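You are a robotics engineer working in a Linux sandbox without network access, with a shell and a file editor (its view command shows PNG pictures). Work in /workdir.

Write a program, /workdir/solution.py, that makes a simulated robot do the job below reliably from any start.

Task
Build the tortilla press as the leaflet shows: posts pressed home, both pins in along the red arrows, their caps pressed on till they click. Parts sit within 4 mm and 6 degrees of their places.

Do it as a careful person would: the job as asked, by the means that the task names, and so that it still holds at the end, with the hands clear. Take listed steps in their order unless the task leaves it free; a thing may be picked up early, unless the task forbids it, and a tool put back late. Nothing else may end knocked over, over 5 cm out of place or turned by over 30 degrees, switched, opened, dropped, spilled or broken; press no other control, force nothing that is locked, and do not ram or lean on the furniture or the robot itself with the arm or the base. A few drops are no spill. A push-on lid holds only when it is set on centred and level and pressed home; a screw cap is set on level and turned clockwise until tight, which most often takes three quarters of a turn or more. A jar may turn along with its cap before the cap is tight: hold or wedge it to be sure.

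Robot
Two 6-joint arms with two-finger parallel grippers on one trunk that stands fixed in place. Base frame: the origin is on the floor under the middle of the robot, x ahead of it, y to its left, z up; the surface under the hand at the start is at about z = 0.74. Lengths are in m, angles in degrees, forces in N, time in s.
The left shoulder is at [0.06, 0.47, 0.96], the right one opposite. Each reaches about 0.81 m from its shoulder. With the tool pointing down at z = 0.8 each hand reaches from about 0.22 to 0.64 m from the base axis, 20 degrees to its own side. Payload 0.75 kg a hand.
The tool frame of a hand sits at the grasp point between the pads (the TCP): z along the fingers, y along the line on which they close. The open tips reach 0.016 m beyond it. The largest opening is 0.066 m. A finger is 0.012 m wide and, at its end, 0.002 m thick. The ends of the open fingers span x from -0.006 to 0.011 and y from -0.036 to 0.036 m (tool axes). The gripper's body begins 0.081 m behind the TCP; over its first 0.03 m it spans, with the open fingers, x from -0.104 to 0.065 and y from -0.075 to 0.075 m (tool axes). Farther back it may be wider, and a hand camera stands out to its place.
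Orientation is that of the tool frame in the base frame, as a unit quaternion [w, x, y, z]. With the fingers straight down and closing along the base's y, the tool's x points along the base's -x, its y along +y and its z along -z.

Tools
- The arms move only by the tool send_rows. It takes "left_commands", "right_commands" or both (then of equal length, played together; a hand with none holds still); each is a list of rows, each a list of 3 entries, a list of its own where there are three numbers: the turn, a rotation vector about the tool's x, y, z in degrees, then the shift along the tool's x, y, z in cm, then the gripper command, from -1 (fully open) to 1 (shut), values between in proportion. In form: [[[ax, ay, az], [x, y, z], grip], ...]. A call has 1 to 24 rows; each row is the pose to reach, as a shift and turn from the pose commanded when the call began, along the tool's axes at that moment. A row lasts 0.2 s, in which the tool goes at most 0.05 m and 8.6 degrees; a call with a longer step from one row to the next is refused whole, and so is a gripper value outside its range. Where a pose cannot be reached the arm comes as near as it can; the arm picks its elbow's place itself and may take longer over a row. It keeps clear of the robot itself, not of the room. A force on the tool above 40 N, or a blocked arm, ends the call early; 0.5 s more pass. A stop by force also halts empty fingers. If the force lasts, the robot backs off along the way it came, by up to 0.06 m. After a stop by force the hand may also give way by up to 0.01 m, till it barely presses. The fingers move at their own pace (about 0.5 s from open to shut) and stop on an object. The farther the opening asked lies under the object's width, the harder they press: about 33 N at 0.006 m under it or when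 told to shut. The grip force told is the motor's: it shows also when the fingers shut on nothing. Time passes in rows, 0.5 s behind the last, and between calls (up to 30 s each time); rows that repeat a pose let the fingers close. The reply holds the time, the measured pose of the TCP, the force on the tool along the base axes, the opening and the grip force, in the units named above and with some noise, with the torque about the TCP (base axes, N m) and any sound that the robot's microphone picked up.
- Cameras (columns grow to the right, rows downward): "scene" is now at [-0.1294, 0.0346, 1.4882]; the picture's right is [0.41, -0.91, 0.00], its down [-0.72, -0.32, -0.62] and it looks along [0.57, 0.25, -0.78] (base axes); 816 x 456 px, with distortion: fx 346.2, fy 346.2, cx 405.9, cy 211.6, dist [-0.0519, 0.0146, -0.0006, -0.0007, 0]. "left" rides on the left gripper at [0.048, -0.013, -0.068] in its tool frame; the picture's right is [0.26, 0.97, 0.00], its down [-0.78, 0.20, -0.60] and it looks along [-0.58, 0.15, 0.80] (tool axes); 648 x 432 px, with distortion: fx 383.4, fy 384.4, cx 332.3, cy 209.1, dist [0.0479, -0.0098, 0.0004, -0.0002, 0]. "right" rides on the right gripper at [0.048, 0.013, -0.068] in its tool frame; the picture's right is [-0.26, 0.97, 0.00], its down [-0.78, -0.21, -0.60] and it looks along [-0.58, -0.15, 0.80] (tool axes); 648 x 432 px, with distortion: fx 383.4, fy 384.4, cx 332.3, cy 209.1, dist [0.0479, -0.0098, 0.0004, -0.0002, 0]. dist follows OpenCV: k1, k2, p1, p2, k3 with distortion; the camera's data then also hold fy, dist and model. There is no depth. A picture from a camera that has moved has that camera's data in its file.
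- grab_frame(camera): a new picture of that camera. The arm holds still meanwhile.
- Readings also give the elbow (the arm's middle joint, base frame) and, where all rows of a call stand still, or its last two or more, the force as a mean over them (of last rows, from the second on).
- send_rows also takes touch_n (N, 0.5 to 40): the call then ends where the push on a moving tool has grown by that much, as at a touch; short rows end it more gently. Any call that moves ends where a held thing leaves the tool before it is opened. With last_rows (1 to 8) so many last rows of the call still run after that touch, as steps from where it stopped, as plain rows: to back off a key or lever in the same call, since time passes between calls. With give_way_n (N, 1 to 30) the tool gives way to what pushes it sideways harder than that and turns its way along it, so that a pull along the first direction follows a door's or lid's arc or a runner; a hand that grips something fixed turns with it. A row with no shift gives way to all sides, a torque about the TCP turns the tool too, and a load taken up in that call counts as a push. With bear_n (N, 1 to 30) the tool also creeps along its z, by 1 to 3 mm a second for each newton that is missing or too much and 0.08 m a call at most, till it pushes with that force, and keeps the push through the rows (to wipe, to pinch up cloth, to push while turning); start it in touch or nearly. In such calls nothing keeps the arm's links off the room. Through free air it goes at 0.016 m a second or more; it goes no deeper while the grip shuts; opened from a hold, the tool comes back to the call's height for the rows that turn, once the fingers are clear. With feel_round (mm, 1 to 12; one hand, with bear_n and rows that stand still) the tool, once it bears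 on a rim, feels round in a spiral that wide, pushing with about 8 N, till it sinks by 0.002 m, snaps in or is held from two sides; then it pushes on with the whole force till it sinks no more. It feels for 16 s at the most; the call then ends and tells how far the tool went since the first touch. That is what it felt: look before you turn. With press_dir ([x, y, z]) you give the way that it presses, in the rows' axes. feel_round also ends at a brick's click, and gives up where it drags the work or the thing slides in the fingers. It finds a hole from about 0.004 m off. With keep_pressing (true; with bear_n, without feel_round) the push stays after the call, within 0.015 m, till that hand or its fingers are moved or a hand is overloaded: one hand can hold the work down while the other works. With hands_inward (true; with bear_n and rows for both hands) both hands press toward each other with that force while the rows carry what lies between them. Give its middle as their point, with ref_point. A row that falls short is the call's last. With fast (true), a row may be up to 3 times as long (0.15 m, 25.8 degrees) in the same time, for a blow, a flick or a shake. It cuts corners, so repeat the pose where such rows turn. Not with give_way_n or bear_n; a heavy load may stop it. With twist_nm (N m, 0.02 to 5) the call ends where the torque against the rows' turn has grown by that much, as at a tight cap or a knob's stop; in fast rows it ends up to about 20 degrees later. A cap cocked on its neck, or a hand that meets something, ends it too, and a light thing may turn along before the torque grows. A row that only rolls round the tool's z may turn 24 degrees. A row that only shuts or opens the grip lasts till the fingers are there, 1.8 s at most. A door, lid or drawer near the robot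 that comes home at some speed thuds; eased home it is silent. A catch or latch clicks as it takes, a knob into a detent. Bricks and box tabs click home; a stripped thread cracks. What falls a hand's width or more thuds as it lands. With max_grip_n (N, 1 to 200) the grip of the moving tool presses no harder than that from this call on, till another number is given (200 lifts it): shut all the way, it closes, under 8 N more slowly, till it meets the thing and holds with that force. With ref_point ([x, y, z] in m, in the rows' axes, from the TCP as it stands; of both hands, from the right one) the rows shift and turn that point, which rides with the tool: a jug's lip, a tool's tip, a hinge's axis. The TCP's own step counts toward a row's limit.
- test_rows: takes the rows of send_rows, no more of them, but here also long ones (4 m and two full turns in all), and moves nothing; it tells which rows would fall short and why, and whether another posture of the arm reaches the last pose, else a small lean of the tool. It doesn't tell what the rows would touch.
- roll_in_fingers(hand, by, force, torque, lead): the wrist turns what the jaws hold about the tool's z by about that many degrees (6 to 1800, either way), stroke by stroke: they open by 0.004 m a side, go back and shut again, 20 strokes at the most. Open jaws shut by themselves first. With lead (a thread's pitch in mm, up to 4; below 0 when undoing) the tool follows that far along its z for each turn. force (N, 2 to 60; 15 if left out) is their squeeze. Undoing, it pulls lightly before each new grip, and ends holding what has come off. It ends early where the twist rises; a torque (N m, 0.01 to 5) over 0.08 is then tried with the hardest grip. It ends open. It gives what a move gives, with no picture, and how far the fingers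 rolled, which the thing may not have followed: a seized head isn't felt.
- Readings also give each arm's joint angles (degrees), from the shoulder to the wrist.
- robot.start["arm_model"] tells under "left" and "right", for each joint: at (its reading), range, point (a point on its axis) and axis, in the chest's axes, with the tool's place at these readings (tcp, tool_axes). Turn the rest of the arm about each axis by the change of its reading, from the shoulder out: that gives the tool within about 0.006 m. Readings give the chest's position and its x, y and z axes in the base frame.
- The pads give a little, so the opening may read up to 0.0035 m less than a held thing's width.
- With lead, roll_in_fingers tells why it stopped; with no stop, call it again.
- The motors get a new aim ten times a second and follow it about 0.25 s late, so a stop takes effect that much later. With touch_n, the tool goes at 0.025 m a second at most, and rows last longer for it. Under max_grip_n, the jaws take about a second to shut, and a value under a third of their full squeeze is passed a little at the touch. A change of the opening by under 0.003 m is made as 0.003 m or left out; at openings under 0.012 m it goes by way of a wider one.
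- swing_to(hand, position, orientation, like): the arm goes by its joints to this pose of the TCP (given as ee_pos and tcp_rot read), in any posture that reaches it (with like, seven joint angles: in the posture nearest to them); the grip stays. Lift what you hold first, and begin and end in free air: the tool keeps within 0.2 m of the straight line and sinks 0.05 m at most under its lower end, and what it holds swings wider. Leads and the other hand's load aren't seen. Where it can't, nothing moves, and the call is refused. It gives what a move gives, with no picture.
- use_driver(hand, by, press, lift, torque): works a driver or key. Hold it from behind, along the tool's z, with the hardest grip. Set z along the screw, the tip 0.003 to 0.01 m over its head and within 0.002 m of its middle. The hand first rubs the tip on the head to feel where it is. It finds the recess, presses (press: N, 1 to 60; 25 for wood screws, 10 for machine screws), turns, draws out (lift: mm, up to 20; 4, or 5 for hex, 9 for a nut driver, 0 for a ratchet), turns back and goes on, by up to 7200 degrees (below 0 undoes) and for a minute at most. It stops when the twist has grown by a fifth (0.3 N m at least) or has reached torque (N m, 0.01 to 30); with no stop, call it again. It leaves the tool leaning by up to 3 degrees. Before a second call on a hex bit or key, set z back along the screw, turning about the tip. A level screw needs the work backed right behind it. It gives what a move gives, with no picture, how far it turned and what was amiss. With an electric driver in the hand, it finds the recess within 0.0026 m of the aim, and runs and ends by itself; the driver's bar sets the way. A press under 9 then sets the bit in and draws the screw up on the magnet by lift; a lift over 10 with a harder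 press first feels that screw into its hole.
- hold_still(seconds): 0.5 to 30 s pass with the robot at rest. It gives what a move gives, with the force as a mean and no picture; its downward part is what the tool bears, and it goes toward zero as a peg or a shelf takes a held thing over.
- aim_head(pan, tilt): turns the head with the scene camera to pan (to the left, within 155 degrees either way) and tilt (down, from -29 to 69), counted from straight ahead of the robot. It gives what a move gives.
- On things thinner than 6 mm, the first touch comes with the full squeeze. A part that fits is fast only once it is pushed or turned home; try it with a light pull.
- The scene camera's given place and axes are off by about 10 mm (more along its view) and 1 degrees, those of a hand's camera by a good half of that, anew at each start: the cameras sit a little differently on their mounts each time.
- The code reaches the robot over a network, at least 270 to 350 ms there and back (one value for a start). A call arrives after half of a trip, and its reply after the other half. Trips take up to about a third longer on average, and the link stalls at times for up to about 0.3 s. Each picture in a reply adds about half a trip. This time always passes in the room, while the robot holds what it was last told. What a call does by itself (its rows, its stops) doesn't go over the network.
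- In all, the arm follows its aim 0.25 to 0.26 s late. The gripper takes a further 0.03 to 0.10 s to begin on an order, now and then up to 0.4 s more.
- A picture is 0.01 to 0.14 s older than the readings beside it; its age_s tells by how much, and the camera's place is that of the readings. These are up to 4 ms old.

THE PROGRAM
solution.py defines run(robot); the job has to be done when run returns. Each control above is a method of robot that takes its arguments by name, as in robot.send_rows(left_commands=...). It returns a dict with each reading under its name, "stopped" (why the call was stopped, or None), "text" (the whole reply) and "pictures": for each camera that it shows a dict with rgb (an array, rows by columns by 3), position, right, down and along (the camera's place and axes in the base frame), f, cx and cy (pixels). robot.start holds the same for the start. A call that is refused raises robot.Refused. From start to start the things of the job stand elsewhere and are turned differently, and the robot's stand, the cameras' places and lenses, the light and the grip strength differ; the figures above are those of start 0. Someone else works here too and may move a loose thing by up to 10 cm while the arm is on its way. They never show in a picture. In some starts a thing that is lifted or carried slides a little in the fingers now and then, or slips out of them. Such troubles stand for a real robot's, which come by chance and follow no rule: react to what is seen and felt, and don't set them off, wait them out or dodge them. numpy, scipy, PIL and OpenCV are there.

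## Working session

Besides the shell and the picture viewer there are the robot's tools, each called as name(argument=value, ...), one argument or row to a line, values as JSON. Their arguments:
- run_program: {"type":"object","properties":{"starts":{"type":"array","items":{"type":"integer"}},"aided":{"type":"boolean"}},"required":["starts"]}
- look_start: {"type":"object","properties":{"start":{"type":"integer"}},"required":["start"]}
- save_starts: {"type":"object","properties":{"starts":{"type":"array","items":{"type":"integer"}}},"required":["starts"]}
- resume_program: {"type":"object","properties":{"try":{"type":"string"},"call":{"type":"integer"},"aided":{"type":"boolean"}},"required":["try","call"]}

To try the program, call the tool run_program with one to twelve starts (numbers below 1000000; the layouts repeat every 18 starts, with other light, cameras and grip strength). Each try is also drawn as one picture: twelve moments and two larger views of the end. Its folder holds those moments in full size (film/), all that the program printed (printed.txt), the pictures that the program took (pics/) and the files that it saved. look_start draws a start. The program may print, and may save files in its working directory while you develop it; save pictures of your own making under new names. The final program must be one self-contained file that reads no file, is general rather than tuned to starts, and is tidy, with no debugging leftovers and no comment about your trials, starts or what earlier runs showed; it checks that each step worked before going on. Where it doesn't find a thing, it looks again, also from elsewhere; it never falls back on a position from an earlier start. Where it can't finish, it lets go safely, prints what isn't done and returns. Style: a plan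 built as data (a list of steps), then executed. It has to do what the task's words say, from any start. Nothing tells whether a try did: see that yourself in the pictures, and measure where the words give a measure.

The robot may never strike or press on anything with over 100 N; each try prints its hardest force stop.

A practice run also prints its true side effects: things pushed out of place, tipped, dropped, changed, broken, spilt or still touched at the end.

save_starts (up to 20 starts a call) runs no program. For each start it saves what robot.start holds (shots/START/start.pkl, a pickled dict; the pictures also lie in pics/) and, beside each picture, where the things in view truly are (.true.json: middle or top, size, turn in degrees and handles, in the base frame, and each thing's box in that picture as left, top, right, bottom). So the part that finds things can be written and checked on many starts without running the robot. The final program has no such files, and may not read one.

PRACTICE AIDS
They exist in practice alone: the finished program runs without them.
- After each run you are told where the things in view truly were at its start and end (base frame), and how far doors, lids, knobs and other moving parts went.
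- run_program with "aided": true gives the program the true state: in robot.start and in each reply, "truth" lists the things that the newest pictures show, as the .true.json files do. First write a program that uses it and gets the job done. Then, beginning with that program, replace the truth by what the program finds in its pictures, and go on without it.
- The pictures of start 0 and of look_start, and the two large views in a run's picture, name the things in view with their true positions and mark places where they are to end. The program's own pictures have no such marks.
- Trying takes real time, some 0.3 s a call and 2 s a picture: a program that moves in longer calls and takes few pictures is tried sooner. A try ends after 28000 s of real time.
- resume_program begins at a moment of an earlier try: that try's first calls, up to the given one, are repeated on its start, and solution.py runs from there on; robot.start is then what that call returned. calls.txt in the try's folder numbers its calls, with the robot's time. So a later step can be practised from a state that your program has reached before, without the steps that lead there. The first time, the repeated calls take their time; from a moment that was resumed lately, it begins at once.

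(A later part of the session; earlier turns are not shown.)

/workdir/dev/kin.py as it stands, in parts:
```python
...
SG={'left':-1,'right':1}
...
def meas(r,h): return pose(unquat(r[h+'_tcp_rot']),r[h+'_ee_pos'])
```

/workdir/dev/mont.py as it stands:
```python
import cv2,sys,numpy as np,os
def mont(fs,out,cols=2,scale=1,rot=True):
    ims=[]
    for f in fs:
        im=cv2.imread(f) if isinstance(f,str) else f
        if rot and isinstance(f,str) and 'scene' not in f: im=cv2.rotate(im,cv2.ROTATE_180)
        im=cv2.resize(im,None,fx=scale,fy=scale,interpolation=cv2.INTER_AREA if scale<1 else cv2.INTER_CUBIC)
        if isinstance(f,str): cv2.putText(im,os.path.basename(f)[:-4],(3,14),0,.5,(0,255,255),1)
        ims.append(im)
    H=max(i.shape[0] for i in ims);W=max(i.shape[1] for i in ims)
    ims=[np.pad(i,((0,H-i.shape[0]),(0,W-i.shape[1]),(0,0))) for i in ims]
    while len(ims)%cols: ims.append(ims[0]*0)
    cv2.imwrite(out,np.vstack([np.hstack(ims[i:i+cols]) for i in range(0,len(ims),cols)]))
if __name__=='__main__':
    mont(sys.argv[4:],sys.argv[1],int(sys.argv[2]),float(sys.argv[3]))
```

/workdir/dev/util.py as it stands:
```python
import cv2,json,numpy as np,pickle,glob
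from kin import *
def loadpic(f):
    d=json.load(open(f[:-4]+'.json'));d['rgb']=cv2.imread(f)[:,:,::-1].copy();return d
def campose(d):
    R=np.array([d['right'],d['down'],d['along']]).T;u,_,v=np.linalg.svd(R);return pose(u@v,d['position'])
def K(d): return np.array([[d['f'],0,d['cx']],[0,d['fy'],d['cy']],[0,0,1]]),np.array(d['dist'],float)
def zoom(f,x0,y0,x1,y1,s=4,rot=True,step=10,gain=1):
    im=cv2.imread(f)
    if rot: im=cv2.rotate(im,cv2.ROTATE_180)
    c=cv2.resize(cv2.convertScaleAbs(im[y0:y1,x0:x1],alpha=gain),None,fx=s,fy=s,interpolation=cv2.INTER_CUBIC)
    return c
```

View /workdir/pics/a.png

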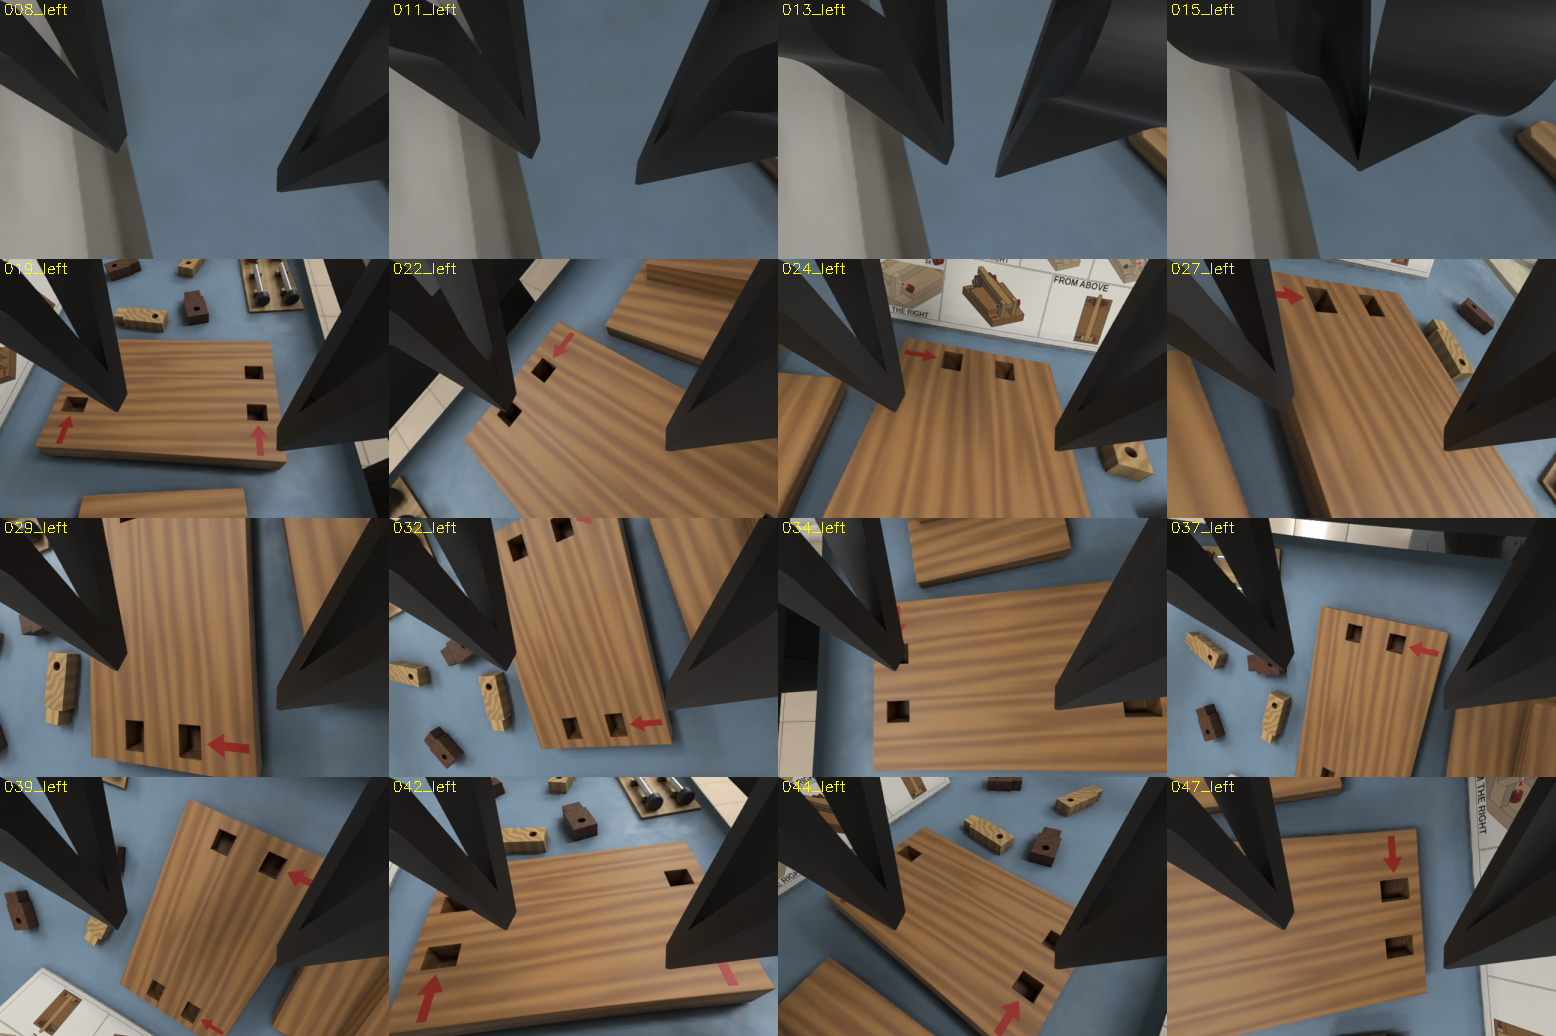

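```bash
cd /workdir/dev; python3 - <<'EOF'
from util import *
from mont import mont
fs=sorted(glob.glob('../runs/005_start4/pics/*_right.png'))[1:5]
print(fs)
L=pickle.load(open('../runs/005_start4/log.pkl','rb'))
print([ (l[2].get('right_opening'),l[2].get('left_opening')) for l in L if l[0]=='send_rows'])
mont([zoom(f,0,0,648,432,1,gain=2.5) for f in fs]+[zoom(fs[0],60,250,222,380,4,gain=2.5),zoom(fs[0],420,190,582,320,4,gain=2.5)],'../pics/a.png',2)
EOF
```

```text
['../runs/005_start4/pics/067_right.png', '../runs/005_start4/pics/070_right.png', '../runs/005_start4/pics/072_right.png', '../runs/005_start4/pics/074_right.png']
[(0.0659, 0.0659), (0.0659, 0.043), (0.0659, 0.02), (0.0659, 0.0), (0.0659, 0.0659), (0.0659, 0.0659), (0.043, 0.0659), (0.02, 0.0659), (0.0, 0.0659), (0.0659, 0.0659)]
```

View /workdir/pics/a.png

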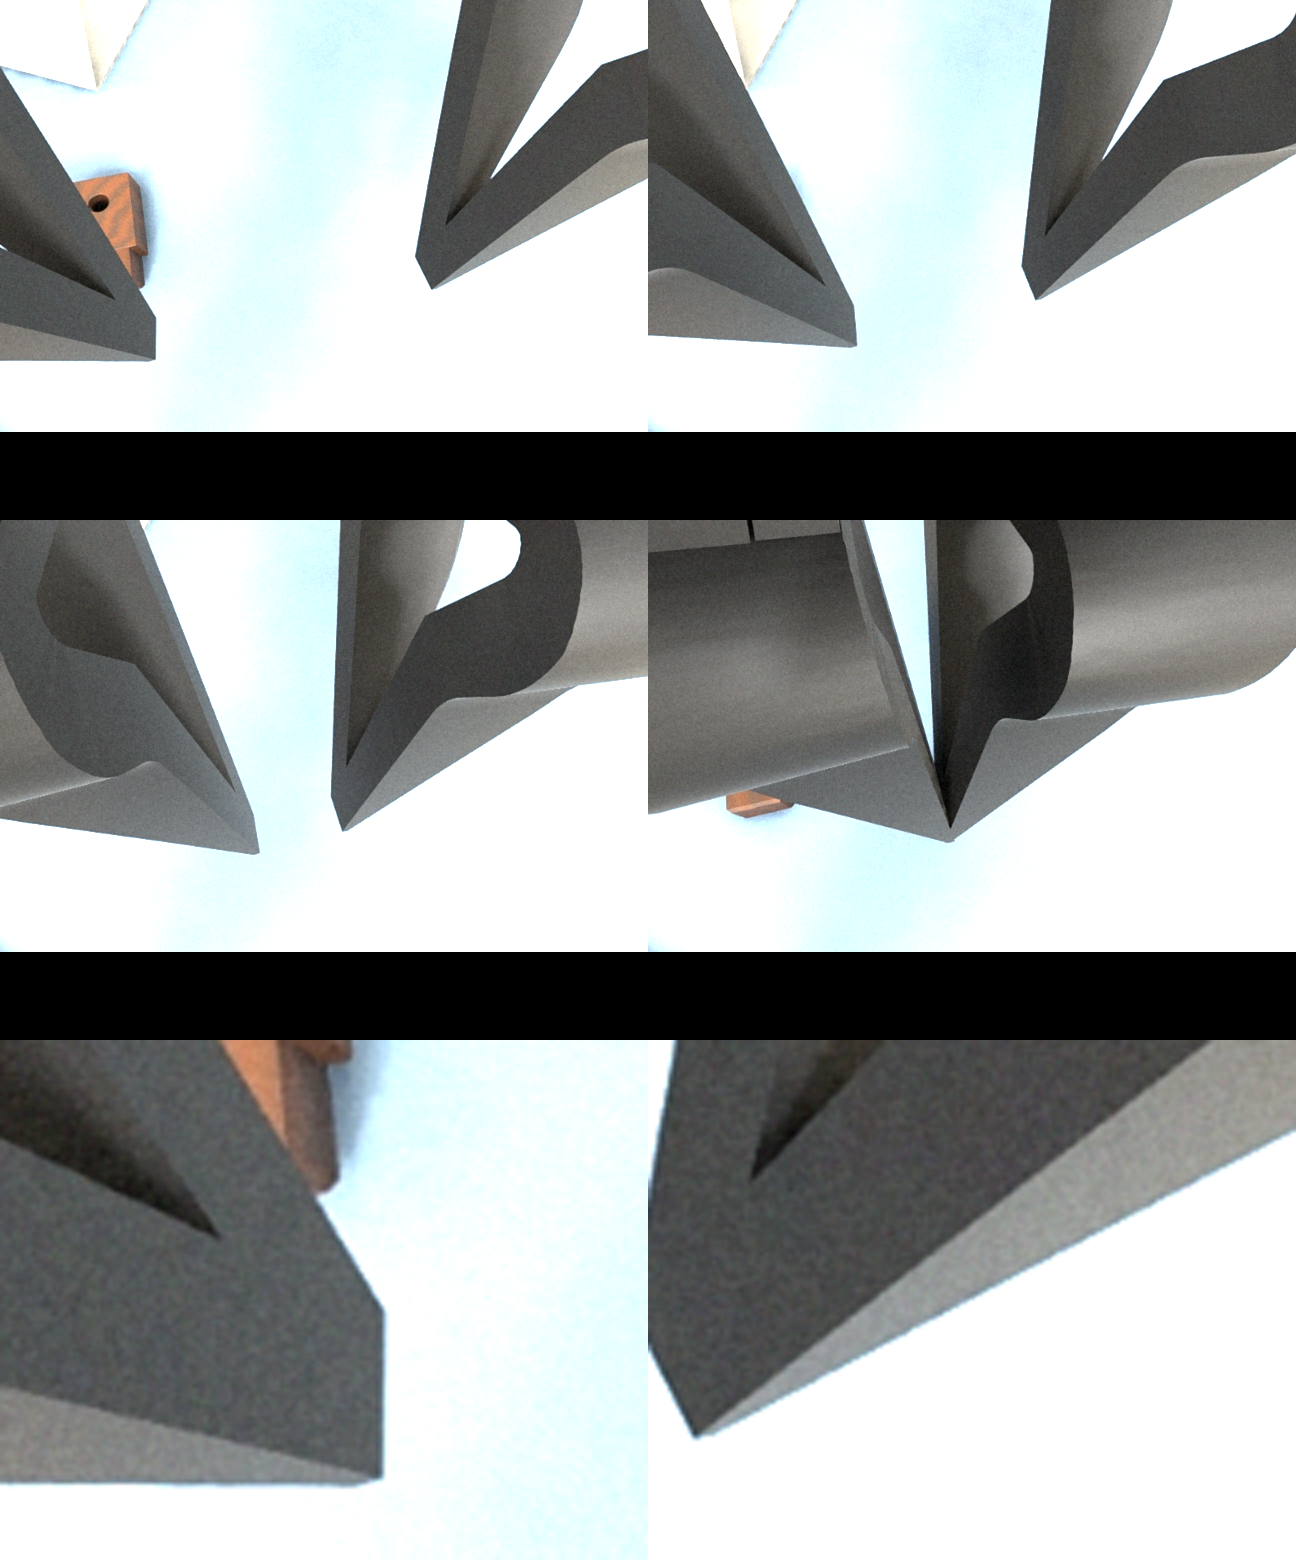

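```bash
cd /workdir/dev; cat > geo.py <<'EOF'
import numpy as np
import cv2
from scipy.spatial.transform import Rotation

# ---------------------------------------------------------------- geometry

inv = np.linalg.inv
norm = np.linalg.norm


def turn(vector):
    """Rotation matrix of a rotation vector in degrees."""
    return cv2.Rodrigues(np.radians(np.asarray(vector, float)))[0]


def turn_of(R):
    """Rotation vector, in degrees, of a rotation matrix."""
    return np.degrees(Rotation.from_matrix(R[:3, :3]).as_rotvec())


def Rx(a):
    return turn((a, 0, 0))


def Ry(a):
    return turn((0, a, 0))


def Rz(a):
    return turn((0, 0, a))


def pose(R=None, p=(0, 0, 0)):
    T = np.eye(4)
    if R is not None:
        T[:3, :3] = R
    T[:3, 3] = p
    return T


def shift(x=0.0, y=0.0, z=0.0):
    return pose(None, (x, y, z))


def move(T, points):
    return np.asarray(points, float) @ T[:3, :3].T + T[:3, 3]


def twist(v):
    """Pose of a small step (shift in m, then turn in rad)."""
    return pose(cv2.Rodrigues(np.array(v[3:], float))[0], v[:3])


def twist_of(T):
    return np.r_[T[:3, 3], Rotation.from_matrix(T[:3, :3]).as_rotvec()]


def adjoint(T):
    R = T[:3, :3]
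    return np.block([[R, np.cross(T[:3, 3], R.T).T], [np.zeros((3, 3)), R]])


def unit(v):
    return v / np.maximum(norm(v, axis=-1, keepdims=True), 1e-12)


def wrap(a):
    return (a + 180) % 360 - 180
EOF
cat > shapes.py <<'EOF'
from geo import *
# ---------------------------------------------------------------- shapes

ROUND, SHARP, OPENING, MARK = range(4)
OAK, PINE, WALNUT, RED, STEEL, BLACK = range(6)


class Shape:
    """Convex solids, with points along their edges and round the holes and marks on them."""

    def __init__(self):
        self.solids, self.corners, self.rows = [], [], []

    def _edge(self, a, b, n1, n2, kind, stuff, pitch):
        count = max(1, int(round(norm(b - a) / pitch)))
        for s in (np.arange(count) + 0.5) / count:
            self.rows.append(np.r_[a + s * (b - a), (b - a) / count, n1, n2, kind, stuff])

    def loft(self, rings, stuff, pitch=0.002):
        rings = np.array(rings, float)
        m, k = rings.shape[:2]
        middle = rings.mean((0, 1))
        nxt = np.roll(rings, -1, 1)
        side = unit(np.cross(nxt[1:] - rings[:-1], rings[1:] - nxt[:-1]))
        side *= np.sign(np.sum(side * (rings[:-1] - middle), -1, keepdims=True))
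        ends = [unit(np.cross(r - r.mean(0), np.roll(r, -1, 0) - r.mean(0)).sum(0)) for r in rings[[0, -1]]]
        ends = [n * np.sign(n @ (r[0] - middle)) for n, r in zip(ends, rings[[0, -1]])]
        normals = np.vstack([side.reshape(-1, 3), ends])
        points = rings.reshape(-1, 3)
        self.solids.append(np.c_[normals, (points @ normals.T).max(0)])
        self.corners.append(points)
        for i in range(m):
            for j in range(k):
                edges = [(nxt[i, j], side[i - 1, j] if i else ends[0], side[i, j] if i < m - 1 else ends[1])]
                if i < m - 1:
                    edges.append((rings[i + 1, j], side[i, j - 1], side[i, j]))
                for b, n1, n2 in edges:
                    self._edge(rings[i, j], b, n1, n2, SHARP if n1 @ n2 < 0.5 else ROUND, stuff, pitch)
        return self

    def outline(self, points, normal, kind, stuff):
        points, normal = np.array(points, float), np.array(normal, float)
        nxt = np.roll(points, -1, 0)
        sense = np.sign(np.cross(points, nxt).sum(0) @ normal)
        for a, b in zip(points, nxt):
            self._edge(a, b, normal, sense * unit(np.cross(b - a, normal)), kind, stuff, 0.0015)
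        return self

    def bore(self, half, y, z, stuff, radius=None):
        for s in (-1, 1):
            self.outline(disc(s * half, radius or BORE) + (0, y, z), (s, 0, 0), OPENING, stuff)
        return self

    def done(self):
        rows = np.array(self.rows)
        keep = np.ones(len(rows), bool)
        for n1, n2 in ((rows[:, 6:9], rows[:, 9:12]), (rows[:, 9:12], rows[:, 6:9])):
            probe = rows[:, :3] + 0.0004 * n1 - 0.0003 * unit(n2 - n1 * np.sum(n1 * n2, 1, keepdims=True))
            for planes in self.solids:
                keep &= (probe @ planes[:, :3].T > planes[:, 3]).any(1)
        self.rows = rows[keep]
        self.points = np.vstack(self.corners)
        return self


def rect(x, y, z, y0=0.0):
    return np.array([(-x, y0 - y, z), (x, y0 - y, z), (x, y0 + y, z), (-x, y0 + y, z)])


def section(x, y, z0, z1, bevel=0.0):
    """A bar's cross-section at y."""
    if not bevel:
        return np.array([(-x, y, z0), (x, y, z0), (x, y, z1), (-x, y, z1)])
    b = bevel
    half = [(x - b, z0), (x, z0 + b), (x, z1 - b), (x - b, z1)]
    return np.array([(u, y, z) for u, z in half] + [(-u, y, z) for u, z in half[::-1]])


def disc(x, radius, sides=24):
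    a = np.arange(sides) * 2 * np.pi / sides
    return np.c_[np.full(sides, x), radius * np.cos(a), radius * np.sin(a)]

BORE=0.0055
EOF
cat > parts_dev.py <<'EOF'
from shapes import *
D=dict(sx=.029,sy=.112,mw=.0104,ml_s=.0144,ml_t=.0122,a0=.080,a1=.060,a2=.044,aw=.0035,ah=.009,bx=.085,by=.138,
 ps_w=.018,ps_t=.014,ps_h=.048,ps_z=.031,pt_w=.016,pt_t=.012,pt_h=.070,pt_z=.053,ten=.020,tx=.0099,ch=.002,bore=.0055,
 pl_y=.085,pl_z=.020,pl_b=.0015,rib=.018,rib0=-.07,rib1=.127,rib_z=.042,pl_hy=.112,pl_hz=.031,rib_b=.001,
 lv0=-.015,lv1=.17,lv2=.21,lv3=.265,lv4=.270,lw=.018,lw2=.012,lw3=.008,lh=.022,lhz=.011,lb=.001,
 hd=.014,hr=.011,sr=.005,sl=.094,pch=.002,cr=.011,cl=.020,chole=.0055,rz=.005,
 fx0=-.002,fx1=.010,fz=.016,fy=0.0,ft=.002,fX0=-.012,fX1=.024,fY=.004,fT=.024)
def base(d=D):
    s=Shape().loft([rect(d['bx'],d['by'],0),rect(d['bx'],d['by'],.034)],OAK,.003)
    for y,l in ((d['sy'],d['ml_s']),(-d['sy'],d['ml_t'])):
        for x in (-d['sx'],d['sx']): s.outline(rect(d['mw'],l,.034,y)+(x,0,0),(0,0,1),OPENING,OAK)
        h=[(-d['a0'],d['aw']),(-d['a1'],d['aw']),(-d['a1'],d['ah'])]
        s.outline([(x,y+w,.034) for x,w in h]+[(-d['a2'],y,.034)]+[(x,y-w,.034) for x,w in h[::-1]],(0,0,1),MARK,RED)
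    return s.done()
def post(k,d=D):
    st=WALNUT if k=='ps' else PINE;w,t,h,z=[d[k+'_'+n] for n in 'wthz'];c=d['ch']
    s=Shape().loft([rect(.01,w,0),rect(.01,w,h)],st).loft([rect(d['tx']-c,t-c,-d['ten']),rect(d['tx'],t,c-d['ten']),rect(d['tx'],t,0)],st)
    return s.bore(.01,0,z,st,d['bore']).done()
def plate(d=D):
    b=d['pl_b'];y=d['pl_y']
    s=Shape().loft([rect(.085-b,y-b,0),rect(.085,y,b),rect(.085,y,d['pl_z']-b),rect(.085-b,y-b,d['pl_z'])],OAK,.003)
    s.loft([section(d['rib'],yy,d['pl_z'],d['rib_z']) for yy in (d['rib0'],d['rib1'])],OAK)
    return s.bore(d['rib'],d['pl_hy'],d['pl_hz'],OAK,d['bore']).done()
def lever(d=D):
    s=Shape().loft([section(w,y,0,d['lh']) for w,y in ((d['lw'],d['lv0']),(d['lw'],d['lv1']),(d['lw2'],d['lv2']))],PINE)
    s.loft([section(w,y,0,d['lh']) for w,y in ((d['lw2'],d['lv2']),(d['lw2'],d['lv3']),(d['lw3'],d['lv4']))],PINE)
    return s.bore(d['lw'],0,d['lhz'],PINE,d['bore']).done()
def pin(d=D):
    s=Shape().loft([disc(-d['hd'],d['hr']),disc(0,d['hr'])],BLACK)
    return s.loft([disc(0,d['sr']),disc(d['sl']-d['pch'],d['sr']),disc(d['sl'],d['sr']-d['pch'])],STEEL).done()
def cap(d=D):
    return Shape().loft([disc(0,d['cr']),disc(d['cl'],d['cr'])],RED).done()
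def rest(d=D):
    return Shape().loft([rect(.088,.046,0),rect(.088,.046,d['rz'])],PINE,.003).done()
EOF
cat > see.py <<'EOF'
from shapes import *
# ---------------------------------------------------------------- pictures

class Picture:
    """One camera frame: its lens, and its brightness and two hues at several scales."""

    def __init__(self, data, white=None):
        self.rgb = np.asarray(data['rgb'], np.float32)
        self.size = np.array(self.rgb.shape[1::-1])
        self.focal = np.array([data['f'], data.get('fy', data['f'])])
        self.centre = np.array([data['cx'], data['cy']])
        self.dist = np.array(data.get('dist', np.zeros(5)), float)
        u, _, v = np.linalg.svd(np.array([data['right'], data['down'], data['along']]).T)
        self.told = pose(u @ v, data['position'])
        self.hidden = np.zeros(self.rgb.shape[:2], np.uint8)
        self.floor = 0.06 * float(np.percentile(self.rgb[::4, ::4], 80)) + 2
        self.white = np.zeros(3, np.float32) if white is None else white
        self._maps = {}

    def tones(self, rgb):
        r, g, b = np.moveaxis(np.log(rgb + self.floor), -1, 0)
        return np.stack([(r + g + b) / 3, r - b, g - (r + b) / 2], -1) - self.white

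    def map(self, blur):
        if blur not in self._maps:
            self._maps[blur] = cv2.GaussianBlur(self.tones(cv2.GaussianBlur(self.rgb, (0, 0), 0.7)), (0, 0), blur)
        return self._maps[blur]

    def project(self, points):
        xy = points[..., :2] / np.maximum(points[..., 2:], 0.004)
        k1, k2, p1, p2 = self.dist[:4]
        r2 = np.minimum(np.sum(xy * xy, -1), 2.5)
        x, y = np.clip(xy[..., 0], -2, 2), np.clip(xy[..., 1], -2, 2)
        skew = np.stack([2 * p1 * x * y + p2 * (r2 + 2 * x * x), p1 * (r2 + 2 * y * y) + 2 * p2 * x * y], -1)
        return (xy * (1 + k1 * r2 + k2 * r2 * r2)[..., None] + skew) * self.focal + self.centre

    def rays(self, pixels):
        K = np.array([[self.focal[0], 0, self.centre[0]], [0, self.focal[1], self.centre[1]], [0, 0, 1]])
        xy = cv2.undistortPoints(np.asarray(pixels, float).reshape(-1, 1, 2), K, self.dist)[:, 0]
        return np.c_[xy, np.ones(len(xy))]

    def index(self, uv):
        """Flat pixel indices, and whether each is in plain view."""
        u, v = np.rint(uv[..., 0]).astype(int), np.rint(uv[..., 1]).astype(int)
        w, h = self.size
        flat = np.clip(v, 0, h - 1) * w + np.clip(u, 0, w - 1)
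        return flat, (u > 1) & (v > 1) & (u < w - 2) & (v < h - 2) & (self.hidden.ravel()[flat] == 0)


def blocked(points, solids, slack=0.0003):
    """Which points (camera frame) lie behind one of the solids."""
    out = np.zeros(len(points), bool)
    for planes in solids:
        along = points @ planes[:, :3].T
        room = planes[:, 3] - slack
        with np.errstate(divide='ignore', invalid='ignore'):
            t = room / along
        enter = np.where(along < 0, t, 0).max(1)
        leave = np.where(along > 0, t, 1).min(1)
        out |= np.maximum(enter, 0) < np.minimum(leave, 1)
    return out


def solids_at(shape, T):
    out = []
    for planes in shape.solids:
        n = planes[:, :3] @ T[:3, :3].T
        out.append(np.c_[n, planes[:, 3] + n @ T[:3, 3]])
    return out


class Edges:
    """The edge points of a shape that a picture should show, with the shape at T in the camera's frame."""

    def __init__(self, picture, shape, T, screens=(), margin=0.0, pitch=3.0, pick=None):
        rows = shape.rows
        eye = inv(T)[:3, 3]
        sight = unit(eye - rows[:, :3])
        f1, f2 = np.sum(sight * rows[:, 6:9], 1), np.sum(sight * rows[:, 9:12], 1)
        kind = rows[:, 12]
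        rim = (f1 > 0) != (f2 > 0)
        use = np.where(kind >= OPENING, f1 > 0.25, rim | ((kind == SHARP) & (np.minimum(f1, f2) > 0.1)))
        index = np.flatnonzero(use) if pick is None else pick
        points = move(T, rows[index, :3])
        uv = picture.project(points)
        step = (picture.project(move(T, rows[index, :3] + 0.01 * rows[index, 3:6])) - uv) * 100
        length = norm(step, axis=1)
        if pick is None:
            keep = (points[:, 2] > 0.012) & (uv > -margin).all(1) & (uv < picture.size + margin).all(1)
            keep &= np.diff(np.floor(np.cumsum(np.minimum(length, pitch)) / pitch + 1e-6), prepend=0) > 0
            keep[keep] = ~blocked(points[keep], solids_at(shape, T))
            keep[keep] = ~blocked(points[keep], screens, -0.0005)
            index, points, uv, step, length = index[keep], points[keep], uv[keep], step[keep], length[keep]
        rows = rows[index]
        self.index, self.uv, self.kind, self.stuff = index, uv, rows[:, 12].astype(int), rows[:, 13].astype(int)
        self.rim = rim[index] & (self.kind < OPENING)
        self.length = np.maximum(length, pitch)
        outward = np.where((self.kind >= OPENING)[:, None], rows[:, 9:12], rows[:, 6:9] + rows[:, 9:12])
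        normal = unit(step[:, ::-1] * (1, -1))
        away = picture.project(move(T, rows[:, :3] + 1e-5 * outward)) - uv
        self.normal = normal * np.where(np.sum(normal * away, 1) < 0, -1, 1)[:, None]
        steps = [np.broadcast_to(e, rows[:, :3].shape) for e in np.eye(3)] + [np.cross(e, rows[:, :3]) for e in np.eye(3)]
        self.jacobian = np.stack([(picture.project(move(T, rows[:, :3] + 1e-6 * s)) - uv) * 1e6 for s in steps], -1)


# Hues (red over blue, green over both) of each material, counted from the table's, with their spread.
HUES = np.array([[1.20, 0.0], [1.05, 0.05], [0.80, -0.12], [1.40, -0.60], [0.42, 0.0], [0.42, 0.0]], np.float32)
SPREAD = np.array([[0.40, 0.20], [0.40, 0.20], [0.35, 0.20], [0.55, 0.30], [0.40, 0.25], [0.35, 0.20]], np.float32)


def likeness(tones, stuff):
    d = np.sum(((tones[..., 1:] - HUES[stuff]) / SPREAD[stuff]) ** 2, -1)
    return 1 / (1 + (d / 2) ** 2)


def evidence(inner, outer, edges):
    """How much the tones on the two sides look like each edge: 0 to 1."""
    d = outer - inner
    light = np.where(edges.kind == OPENING, np.maximum(d[..., 0], 0), np.where(edges.kind == MARK, 0, d[..., 0]))
    hue = np.where(edges.kind == OPENING, 0, np.where(edges.kind == MARK, 3 * np.maximum(d[..., 2], 0) ** 2,
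                                                      d[..., 1] ** 2 + 2 * d[..., 2] ** 2))
    contrast = light * light + 2 * hue
    own = np.where((edges.kind == OPENING)[:, None], outer, inner)
    return contrast / (contrast + 0.08) * (0.15 + 0.85 * likeness(own, edges.stuff))


UNSEEN = 0.35


def agreement(picture, edges, uv, reach):
    """Evidence for each edge point when it lies at uv, looked for within the reach in pixels."""
    tones = picture.map(max(0.5, reach / 2)).reshape(-1, 3)
    a, seen_a = picture.index(uv - reach * edges.normal)
    b, seen_b = picture.index(uv + reach * edges.normal)
    return np.where(seen_a & seen_b, evidence(tones[a], tones[b], edges), UNSEEN)


def root(cov):
    w, v = np.linalg.eigh(cov)
    return v * np.sqrt(np.maximum(w, 1e-16))


def search(picture, shape, T, cov, screens, rng):
    """Annealed search within the given uncertainty; returns a few likely poses."""
    L = root(cov)
    edges = Edges(picture, shape, T, screens)
    if len(edges.uv) < 6:
        edges = Edges(picture, shape, T, screens, 60)
    if len(edges.uv) < 6:
        return [T]
    spread = float(np.sqrt(np.mean(np.sum((edges.jacobian @ L) ** 2, (1, 2)))))
    if spread < 1.0:
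        return [T]
    extent = float(np.sqrt(np.sum(np.var(edges.uv, 0))))
    stages = [r for r in (10, 6, 3.5, 2) if r <= max(2, min(1.2 * spread, extent / 5))]
    z = np.zeros((1, 6))
    for stage, reach in enumerate(stages):
        edges = Edges(picture, shape, T @ twist(L @ z[0]), screens, 2 * spread if stage == 0 else 30)
        if len(edges.uv) > 170:
            edges = Edges(picture, shape, T @ twist(L @ z[0]), screens, pick=np.sort(rng.choice(
                edges.index, 170, False, unit_sum(np.where(edges.kind >= OPENING, 2.5, 1.0)))))
        if len(edges.uv) < 6:
            break
        J = edges.jacobian @ L
        across = np.einsum('nk,nkj->nj', edges.normal, J)
        stride = root(inv(across.T @ across / len(across) / reach ** 2 + 2 * np.eye(6)))
        points = shape.rows[edges.index, :3]

        def merit(z):
            steps = z @ L.T
            R = T[:3, :3] @ Rotation.from_rotvec(steps[:, 3:]).as_matrix()
            uv = picture.project((points @ R.transpose(0, 2, 1) + move(T, steps[:, None, :3])).astype(np.float32))
            worth = min(len(points), 100) * 0.9
            return worth * agreement(picture, edges, uv, reach).mean(1) - 0.5 * np.sum(z * z, 1)

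        if stage == 0:
            count = int(np.clip(150 * (spread / reach) ** 2, 150, 2500))
            z = np.vstack([z, 1.15 * rng.standard_normal((count, 6))])
        score = merit(z)
        keep = 10 if stage == 0 else 4
        chosen = []
        for i in np.argsort(-score)[:300]:
            if all(np.sqrt(np.mean((across @ (z[i] - z[j])) ** 2)) > 0.7 * reach for j in chosen):
                chosen.append(i)
                if len(chosen) == keep:
                    break
        z, score = z[chosen], score[chosen]
        for scale in (1.0, 0.7, 0.5, 0.4, 0.3):
            tries = z[:, None] + scale * rng.standard_normal((len(z), 24, 6)) @ stride.T * 0.6
            scores = merit(tries.reshape(-1, 6)).reshape(len(z), -1)
            weights = np.exp(np.minimum(scores - scores.max(1, keepdims=True), 0) / 1.5)
            mean = np.einsum('ct,ctj->cj', weights / weights.sum(1, keepdims=True), tries)
            tries = np.concatenate([tries, mean[:, None], z[:, None]], 1)
            scores = np.c_[scores, merit(mean), score]
            z, score = tries[np.arange(len(z)), scores.argmax(1)], scores.max(1)
        order = np.argsort(-score)
        z, score = z[order], score[order]
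    return [T @ twist(L @ v) for v in z[:2]]


def unit_sum(w):
    return w / w.sum()


def measure(picture, edges, reach):
    """Offset of the nearest fitting edge along each point's normal, its evidence, and whether it is in view."""
    offsets = np.arange(-reach - 2, reach + 2.01, 0.5)
    tangent = edges.normal[:, ::-1] * (1, -1)
    line = edges.uv[:, None] + offsets[:, None] * edges.normal[:, None]
    rgb = 0
    for side in (-1.5, 0, 1.5):
        at = (line + side * tangent[:, None]).astype(np.float32)
        rgb = rgb + cv2.remap(picture.rgb, at[..., 0], at[..., 1], cv2.INTER_LINEAR, borderMode=cv2.BORDER_REPLICATE) / 3
    rgb = cv2.GaussianBlur(rgb, (5, 1), 1.0)
    tones = picture.tones(rgb).transpose(1, 0, 2)
    strength = evidence(tones[:-8], tones[8:], edges).T
    slope = norm(rgb[:, 5:-3] - rgb[:, 3:-5], axis=2)
    offsets = offsets[4:-4]
    peak = np.zeros(slope.shape, bool)
    peak[:, 1:-1] = (slope[:, 1:-1] >= slope[:, :-2]) & (slope[:, 1:-1] > slope[:, 2:])
    worth = peak * strength * np.sqrt(slope / (slope.max(1, keepdims=True) + 1e-6)) * np.exp(-0.5 * (offsets / (0.7 * reach)) ** 2)
    i, k = np.arange(len(slope)), np.clip(worth.argmax(1), 1, len(offsets) - 2)
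    a, b, c = slope[i, k - 1], slope[i, k], slope[i, k + 1]
    found = offsets[k] + 0.5 * np.clip(0.5 * (a - c) / np.minimum(a - 2 * b + c, -1e-6), -0.5, 0.5)
    seen = picture.index(edges.uv - 2 * edges.normal)[1] & picture.index(edges.uv + 2 * edges.normal)[1]
    return found, strength[i, k] * peak[i, k] * seen, seen


class Fit:
    """A shape's pose in a picture, refined on its edges, with what the picture tells about it."""

    def __init__(self, picture, shape, T, prior, cov, screens):
        self.T, self.info, self.pull = T, np.zeros((6, 6)), np.zeros(6)
        self.seen, self.support, self.share, self.merit = 0, 0.0, 0.0, -np.inf
        precision = inv(cov + 1e-13 * np.eye(6))
        for reach, soft in ((4, 2.0), (3, 1.2), (2.5, 0.8), (2.5, 0.7)):
            edges = Edges(picture, shape, self.T, screens)
            if len(edges.uv) < 6:
                return
            found, strength, seen = measure(picture, edges, reach)
            J = np.einsum('nk,nkj->nj', edges.normal, edges.jacobian)
            off = twist_of(inv(prior) @ self.T)
            step = np.zeros(6)
            for _ in range(4):
                miss = found - J @ step
                near = 1 / (1 + (miss / soft) ** 2) ** 2
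                w = np.clip(1.6 * strength - 0.25, 0, 1) * near * np.minimum(edges.length, 12) / 12 / 0.5 ** 2
                self.info = J.T @ (J * w[:, None])
                self.pull = J.T @ (w * found)
                step = np.linalg.solve(self.info + precision, self.pull - precision @ off)
            self.T = self.T @ twist(step)
            self.pull = self.pull - self.info @ step
        good = np.clip(2.5 * strength - 0.25, 0, 1) / (1 + (miss / 1.3) ** 4)
        count = seen * np.where(edges.rim | (edges.kind >= OPENING), 1, 0.4) * edges.length / 3
        self.edges, self.good = edges, good
        self.seen, self.support = float(count.sum()), float(count @ good)
        self.share = self.support / max(self.seen, 1)
        off = twist_of(inv(prior) @ self.T)
        self.surprise = float(off @ precision @ off)
        self.merit = 0.6 * (self.support - 0.4 * self.seen) - 0.5 * self.surprise


def locate(picture, shape, T, cov, screens, rng):
    return max((Fit(picture, shape, start, T, cov, screens) for start in search(picture, shape, T, cov, screens, rng)),
               key=lambda fit: fit.merit)
EOF
python3 - <<'EOF'
# finger geometry from hand-picked corners, nominal mount + per-camera offset; colour statistics
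from util import *
from see import *
import geo
from scipy.optimize import least_squares
P='../runs/005_start4/pics/'
d=loadpic(P+'067_right.png');pic=Picture(d)
def Tc(h):
    s=SG[h];R=np.array([[-.26*s,.97,0],[-.78,-.205*s,-.6],[-.58,-.15*s,.8]]).T;u,_,v=np.linalg.svd(R);return pose(u@v,[.048,.013*s,-.068])
for s in (0,5,9):
  st=pickle.load(open(f'../shots/{s}/start.pkl','rb'))
  for h in SG:
    T=inv(meas(st,h))@Picture(st['pictures'][h]).told;print(h,np.round(T[:3,3],4),np.round(turn_of(T),2),np.round(T[:3,2],3), st['pictures'][h]['cx'],st['pictures'][h]['dist'])
O={'tipfar':[((156,317),(416,256)),((206,306),(374,266)),((252,296),(331,277))],'tipnear':[((156,358),(432,289)),((209,346),(388,300)),((259,333),(343,311))],
'holetip':[((115,299),(446,224)),((178,285),(396,236)),((234,271),(347,247))],'bend':[(None,(602,64)),(None,(516,79)),((135,144),(426,96))],'nearbend':[(None,(612,152)),((37,269),(531,166)),((152,242),(444,182))]}
op=[.033,.0215,.01]
def res(x):
    o=[]
    for i,(k,v) in enumerate(O.items()):
        for w,pr in zip(op,v):
            for sg,p in zip((1,-1),pr):
                if p is None: continue
                X=x[3*i:3*i+3]*[1,sg,1]+[0,sg*w+x[-1],0]
                o+=list(pic.project(move(inv(Tc('right')),X[None]))[0]-[647-p[0],431-p[1]])
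    return np.array(o)
r=least_squares(res,np.r_[np.tile([0,0,.01],5),0],x_scale='jac');print(np.round(r.x*1000,1),np.round(np.std(r.fun),2))
for s in (0,4,7,10,15,17):
    for c in ('scene','right'):
        d=loadpic(f'../shots/{s}/pics/000_{c}.png') if s else pickle.load(open('../shots/0/start.pkl','rb'))['pictures'][c]
        p=Picture(d);m=p.map(1);sel=m[...,1]<np.percentile(m[...,1],20);tb=np.median(m[sel],0);o=f'{s} {c} table {np.round(tb,2)}'
        for t in json.load(open(f'../shots/{s}/pics/000_{c}.true.json'))['things']:
            if c=='scene' and t['name'] not in o and 'leaf' not in t['name'] and 'pin' not in t['name']:
                x0,y0,x1,y1=t['box'];a=(m-tb)[y0:y1,x0:x1].reshape(-1,3);a=a[a[:,1]>np.percentile(a[:,1],65)];o+=f" {t['name']} {np.round(np.median(a,0),2)}"
        print(o)
EOF
```

```text
left [ 0.0475 -0.0124 -0.069 ] [-31.09 -23.98  72.52] [-0.576  0.152  0.803] 332.3 [ 0.0479 -0.0098  0.0004 -0.0002  0.    ]
right [ 0.0475  0.0131 -0.0673] [-25.7  -33.39 100.86] [-0.577 -0.153  0.802] 332.3 [ 0.0479 -0.0098  0.0004 -0.0002  0.    ]
left [ 0.0478 -0.0128 -0.069 ] [-31.09 -23.97  72.54] [-0.576  0.152  0.803] 332.3 [ 0.0479 -0.0098  0.0004 -0.0002  0.    ]
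right [ 0.0484  0.0127 -0.0675] [-25.64 -33.43 100.92] [-0.576 -0.154  0.802] 332.3 [ 0.0479 -0.0098  0.0004 -0.0002  0.    ]
left [ 0.0487 -0.013  -0.068 ] [-31.11 -23.9   72.53] [-0.576  0.152  0.803] 332.3 [ 0.0479 -0.0098  0.0004 -0.0002  0.    ]
right [ 0.0469  0.0124 -0.0676] [-25.64 -33.26 100.88] [-0.575 -0.152  0.804] 332.3 [ 0.0479 -0.0098  0.0004 -0.0002  0.    ]
[  3.    0.2  19.1  12.7   0.3  19.2   6.1   2.1   1.4  13.9   6.3 -40.7
  21.4   7.1 -33.2   6.8] 0.92
0 scene table [ 4.74 -0.27  0.02] tortilla press base [-0.16  0.89  0.03] press plate [-0.31  0.9   0.04] lever [-0.24  0.79  0.05] short post [-0.7   0.62 -0.05] tall post [0.09 0.72 0.04] red cap [-0.48  1.14 -0.31]
0 right table [ 4.85 -0.23  0.03]
4 scene table [ 4.53 -0.21  0.03] tortilla press base [0.1  0.89 0.03] press plate [-0.01  0.88  0.03] lever [0.13 0.75 0.05] short post [-0.37  0.66 -0.06] tall post [0.31 0.75 0.06] red cap [-0.33  1.16 -0.32]
4 right table [ 4.93 -0.26  0.03]
7 scene table [ 4.42 -0.28  0.04] tortilla press base [-0.    0.95  0.03] press plate [-0.25  0.94  0.03] lever [-0.01  0.77  0.05] short post [-0.38  0.65 -0.08] tall post [0.27 0.76 0.05] red cap [-0.44  1.24 -0.32]
7 right table [ 4.84 -0.25  0.04]
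10 scene table [ 4.68 -0.34  0.02] tortilla press base [-0.12  0.91  0.02] press plate [-0.42  0.9   0.04] lever [-0.14  0.77  0.06] short post [-0.78  0.62 -0.06] tall post [0.02 0.79 0.05] red cap [-0.48  1.16 -0.32]
10 right table [ 4.83 -0.22  0.01]
15 scene table [ 4.54 -0.37  0.04] tortilla press base [-0.14  0.98  0.03] press plate [-0.32  0.97  0.03] lever [-0.09  0.79  0.04] short post [-0.63  0.77 -0.07] tall post [-0.13  0.82  0.05] red cap [-0.6   1.4  -0.42]
15 right table [ 4.68 -0.42  0.04]
17 scene table [ 4.91 -0.23  0.02] tortilla press base [-0.11  0.94  0.03] press plate [-0.28  0.94  0.02] lever [-0.14  0.8   0.05] short post [-0.62  0.7  -0.07] tall post [-0.16  0.76  0.04] red cap [-0.62  1.31 -0.37]
17 right table [ 5.06 -0.23  0.02]
```

```bash
cd /workdir/dev; cat >> parts_dev.py <<'EOF'
D.update(fx0=-.0025,fx1=.0075,fz=.016,fy=0.0,ft=.001,fX0=-.012,fX1=.017,fY=.0055,fT=.022)
def fingers(op,d=D):
    s=Shape()
    for g in (-1,1):
        w=op/2+d['fy']
        s.loft([[(x0,g*(w+y0),z),(x1,g*(w+y0),z),(x1,g*(w+y0+t),z),(x0,g*(w+y0+t),z)] for x0,x1,y0,t,z in ((d['fx0'],d['fx1'],0,d['ft'],d['fz']),(d['fX0'],d['fX1'],d['fY'],d['fT'],-.034))],BLACK,.001)
    s.done();r=s.rows;r[:,12]=ROUND;s.rows=r[r[:,2]>(-.02 if op>.03 else -.005)];return s
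EOF
cat > dev.py <<'EOF'
from util import loadpic,meas,q6,SG,fk,ik
import util,pickle,glob,json,time
from see import *
import see
from parts_dev import *
from mont import mont
see.HUES[:]=[[.92,.03],[.78,.05],[.66,-.07],[1.25,-.35],[.25,0],[.27,0]]
see.SPREAD[:]=[[.33,.13],[.33,.13],[.3,.13],[.5,.25],[.35,.15],[.28,.15]]
rng=np.random.default_rng(0)
MOUNT={'left':pose(turn((-31.1,-23.95,72.53)),(.048,-.0128,-.0683)),'right':pose(turn((-25.65,-33.36,100.9)),(.048,.0128,-.0683))}
def mkpic(d):
    if isinstance(d,str): d=loadpic(d)
    p=Picture(d);m=p.tones(cv2.GaussianBlur(p.rgb,(0,0),2)[::4,::4]);sel=m[...,1]<np.percentile(m[...,1],10)+.03
    p.white=np.median(m[sel],0)*np.float32([0,1,1]);p.white[1]=min(p.white[1],-.2);return p
def diag(t,r): return np.diag(np.r_[np.ones(3)*t,np.radians(np.ones(3)*r)]**2)
def draw(p,fits,s=1,gain=1.3):
    im=cv2.resize(cv2.convertScaleAbs(p.rgb[:,:,::-1],alpha=gain),None,fx=s,fy=s,interpolation=cv2.INTER_CUBIC)
    for f in fits:
        if not hasattr(f,'edges'): continue
        for uv,g in zip(f.edges.uv,f.good):
            x,y=np.rint((uv+.5)*s-.5).astype(int)
            if 0<=x<im.shape[1] and 0<=y<im.shape[0]: im[y:y+1+(s>1),x:x+1+(s>1)]=(0,255,0) if g>.4 else (255,0,255)
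    return im if p.size[0]>700 else cv2.rotate(im,cv2.ROTATE_180)
def calib(groups,names,iters=4,verbose=True):
    """groups: list of dict(T,prior,cov,views=[(picture,shapefn,screens)])"""
    for it in range(iters):
        H=np.eye(len(names))/.005**2;b=np.zeros(len(names));cache={};rr=[]
        for g in groups:
            A=[];B=[];r=[];W=[]
            for p,fn,scr in g['views']:
                key=fn
                if key not in cache: cache[key]=[fn(D)]+[fn(dict(D,**{n:D[n]+1e-7})) for n in names]
                sh=cache[key];e=Edges(p,sh[0],g['T'],scr)
                if len(e.uv)<6: continue
                f,st,seen=measure(p,e,4 if it<2 else 2.5)
                A.append(np.einsum('nk,nkj->nj',e.normal,e.jacobian))
                B.append(np.stack([np.sum((p.project(move(g['T'],s.rows[e.index,:3]))-e.uv)*e.normal,1)*1e7 if len(s.rows)==len(sh[0].rows) else np.zeros(len(f)) for s in sh[1:]],1))
                r.append(f);W.append(np.clip(1.6*st-.25,0,1)/(1+(f/(2.5 if it<2 else 1))**2)**2)
            if not A: continue
            A,B,r,W=[np.concatenate(x) for x in (A,B,r,W)];B[abs(B)>1e5]=0;Pi=inv(g['cov']+1e-13*np.eye(6));off=twist_of(inv(g['prior'])@g['T'])
            Haa=A.T@(A*W[:,None])+Pi;Hab=A.T@(B*W[:,None]);ga=A.T@(W*r)-Pi@off
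            H+=B.T@(B*W[:,None])-Hab.T@np.linalg.solve(Haa,Hab);b+=B.T@(W*r)-Hab.T@np.linalg.solve(Haa,ga)
            g['sys']=(Haa,Hab,ga);rr.append(np.sqrt(np.sum(W*r*r)/W.sum()))
        x=np.linalg.solve(H,b)
        for n,v in zip(names,x): D[n]+=v
        for g in groups:
            if 'sys' in g: Haa,Hab,ga=g['sys'];g['T']=g['T']@twist(np.linalg.solve(Haa,ga-Hab@x))
    sd=np.sqrt(np.diag(inv(H)))
    print('rms',np.round(np.mean(rr),2),' '.join(f'{n}={D[n]*1000:.2f}({s*1000:.2f})' for n,s in zip(names,sd)))
def runpics(run):
    L=pickle.load(open(run+'/log.pkl','rb'));fs=sorted(f for f in glob.glob(run+'/pics/*.png') if '/000_' not in f);out=[];last=L[0][2];k=0
    for n,a,r,tag in L[1:]:
        if 'left_ee_pos' in r: last=r
        if n=='grab_frame': out.append((fs[k],a['camera'],last,tag));k+=1
    return L,out
EOF
python3 - <<'EOF'
from dev import *
from functools import partial
F={op:partial(fingers,op) for op in (.0659,.043,.02)}
G=[]
for run in glob.glob('../runs/005*'):
    L,ps=runpics(run)
    for h in SG:
        v=[(mkpic(f),F[r[h+'_opening'] if r[h+'_opening'] in F else min(F,key=lambda o:abs(o-r[h+'_opening']))],()) for f,c,r,_ in [x for x in ps if x[1]==h][:3]]
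        G.append(dict(h=h,views=v))
for s in range(18):
    st=pickle.load(open(f'../shots/{s}/start.pkl','rb'))
    for h in SG: G.append(dict(h=h,views=[(mkpic(st['pictures'][h]),F[.0659],())]))
names=['fx0','fx1','fz','fy','fX0','fX1','fY','fT']
for rep,(gs,fz) in enumerate(((G[:6],1),(G[:6],1),(G,0),(G,0))):
    t=time.time()
    for g in gs:
        g['prior']=inv(MOUNT[g['h']]);g['cov']=diag(.004,.6);g['fit']=locate(g['views'][0][0],fingers(.0659),g['prior'],g['cov'],(),rng);g['T']=g['fit'].T
    print(time.time()-t,np.round([g['fit'].share for g in gs],2))
    calib([g for g in gs if fz or g['fit'].share>.7],names,6)
X=np.array([twist_of(inv(MOUNT[g['h']])@inv(g['T']))*[1e3,1e3,1e3,57.3,57.3,57.3] for g in G])
print(np.round(X[:6],1),np.round(X.mean(0),2),np.round(X.std(0),2))
print([ (s,np.round(X[6+2*s:8+2*s],1).tolist()) for s in (4,5,13)])
mont([draw(g['views'][0][0],[g['fit']],1,2) for g in G[:4]],'../pics/a.png',2)
EOF
```

```text
1.056535243988037 [0.61 0.63 0.62 0.63 0.63 0.58]
rms 0.18 fx0=2.58(1.37) fx1=12.76(1.37) fz=13.47(1.53) fy=-0.09(0.02) fX0=-14.39(1.48) fX1=21.46(1.41) fY=4.54(0.18) fT=18.96(0.68)
0.6888236999511719 [1.   0.98 0.99 0.99 1.   0.98]
rms 0.18 fx0=2.57(1.37) fx1=12.75(1.37) fz=13.47(1.53) fy=-0.09(0.02) fX0=-14.40(1.48) fX1=21.46(1.41) fY=4.54(0.18) fT=18.96(0.67)
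6.75328803062439 [1.   0.98 0.99 0.99 1.   0.98 0.99 1.   1.   0.98 1.   0.99 1.   1.
 0.99 0.99 0.99 0.99 1.   0.96 1.   0.97 1.   0.98 0.99 0.98 0.99 0.99
 0.98 1.   0.97 1.   1.   0.97 0.99 0.99 0.99 0.96 1.   0.99 1.   1.  ]
rms 0.15 fx0=-0.39(0.60) fx1=9.78(0.60) fz=15.75(0.61) fy=-0.07(0.02) fX0=-17.94(0.65) fX1=19.46(0.62) fY=4.70(0.10) fT=18.60(0.31)
5.1743457317352295 [1.   0.98 0.99 0.99 0.99 0.99 1.   1.   0.99 0.98 1.   0.99 1.   0.99
 1.   0.99 1.   0.99 1.   0.97 0.99 0.98 0.99 0.99 1.   0.97 0.99 0.99
 0.98 0.99 0.98 1.   1.   0.98 0.99 1.   0.99 0.96 0.99 0.99 1.   1.  ]
rms 0.15 fx0=-0.39(0.60) fx1=9.78(0.60) fz=15.75(0.61) fy=-0.07(0.02) fX0=-17.94(0.65) fX1=19.46(0.62) fY=4.70(0.10) fT=18.60(0.31)
[[ 1.9 -0.1  7.4 -0.5  0.4 -0.1]
 [-2.4  2.6  4.   0.3 -0.  -0. ]
 [ 3.3 -2.3 -1.8  0.   0.4 -0. ]
 [-5.7  4.7  1.  -0.6  0.1 -0.1]
 [ 2.5  2.8  4.2 -0.3  0.2 -0.2]
 [-8.2  2.8 10.5 -0.1 -0.1 -0.3]] [-0.09  0.15  0.14 -0.04  0.07 -0.  ] [3.63 3.44 5.97 0.34 0.34 0.34]
[(4, [[3.2, -2.4, -1.7, 0.0, 0.5, -0.0], [-5.6, 4.7, 1.1, -0.6, 0.1, -0.1]]), (5, [[2.4, 2.7, 4.3, -0.4, 0.2, -0.2], [-8.0, 2.7, 10.5, -0.1, -0.2, -0.3]]), (13, [[1.8, -0.2, 7.4, -0.5, 0.5, -0.1], [-2.2, 2.6, 4.0, 0.3, -0.1, -0.0]])]
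```

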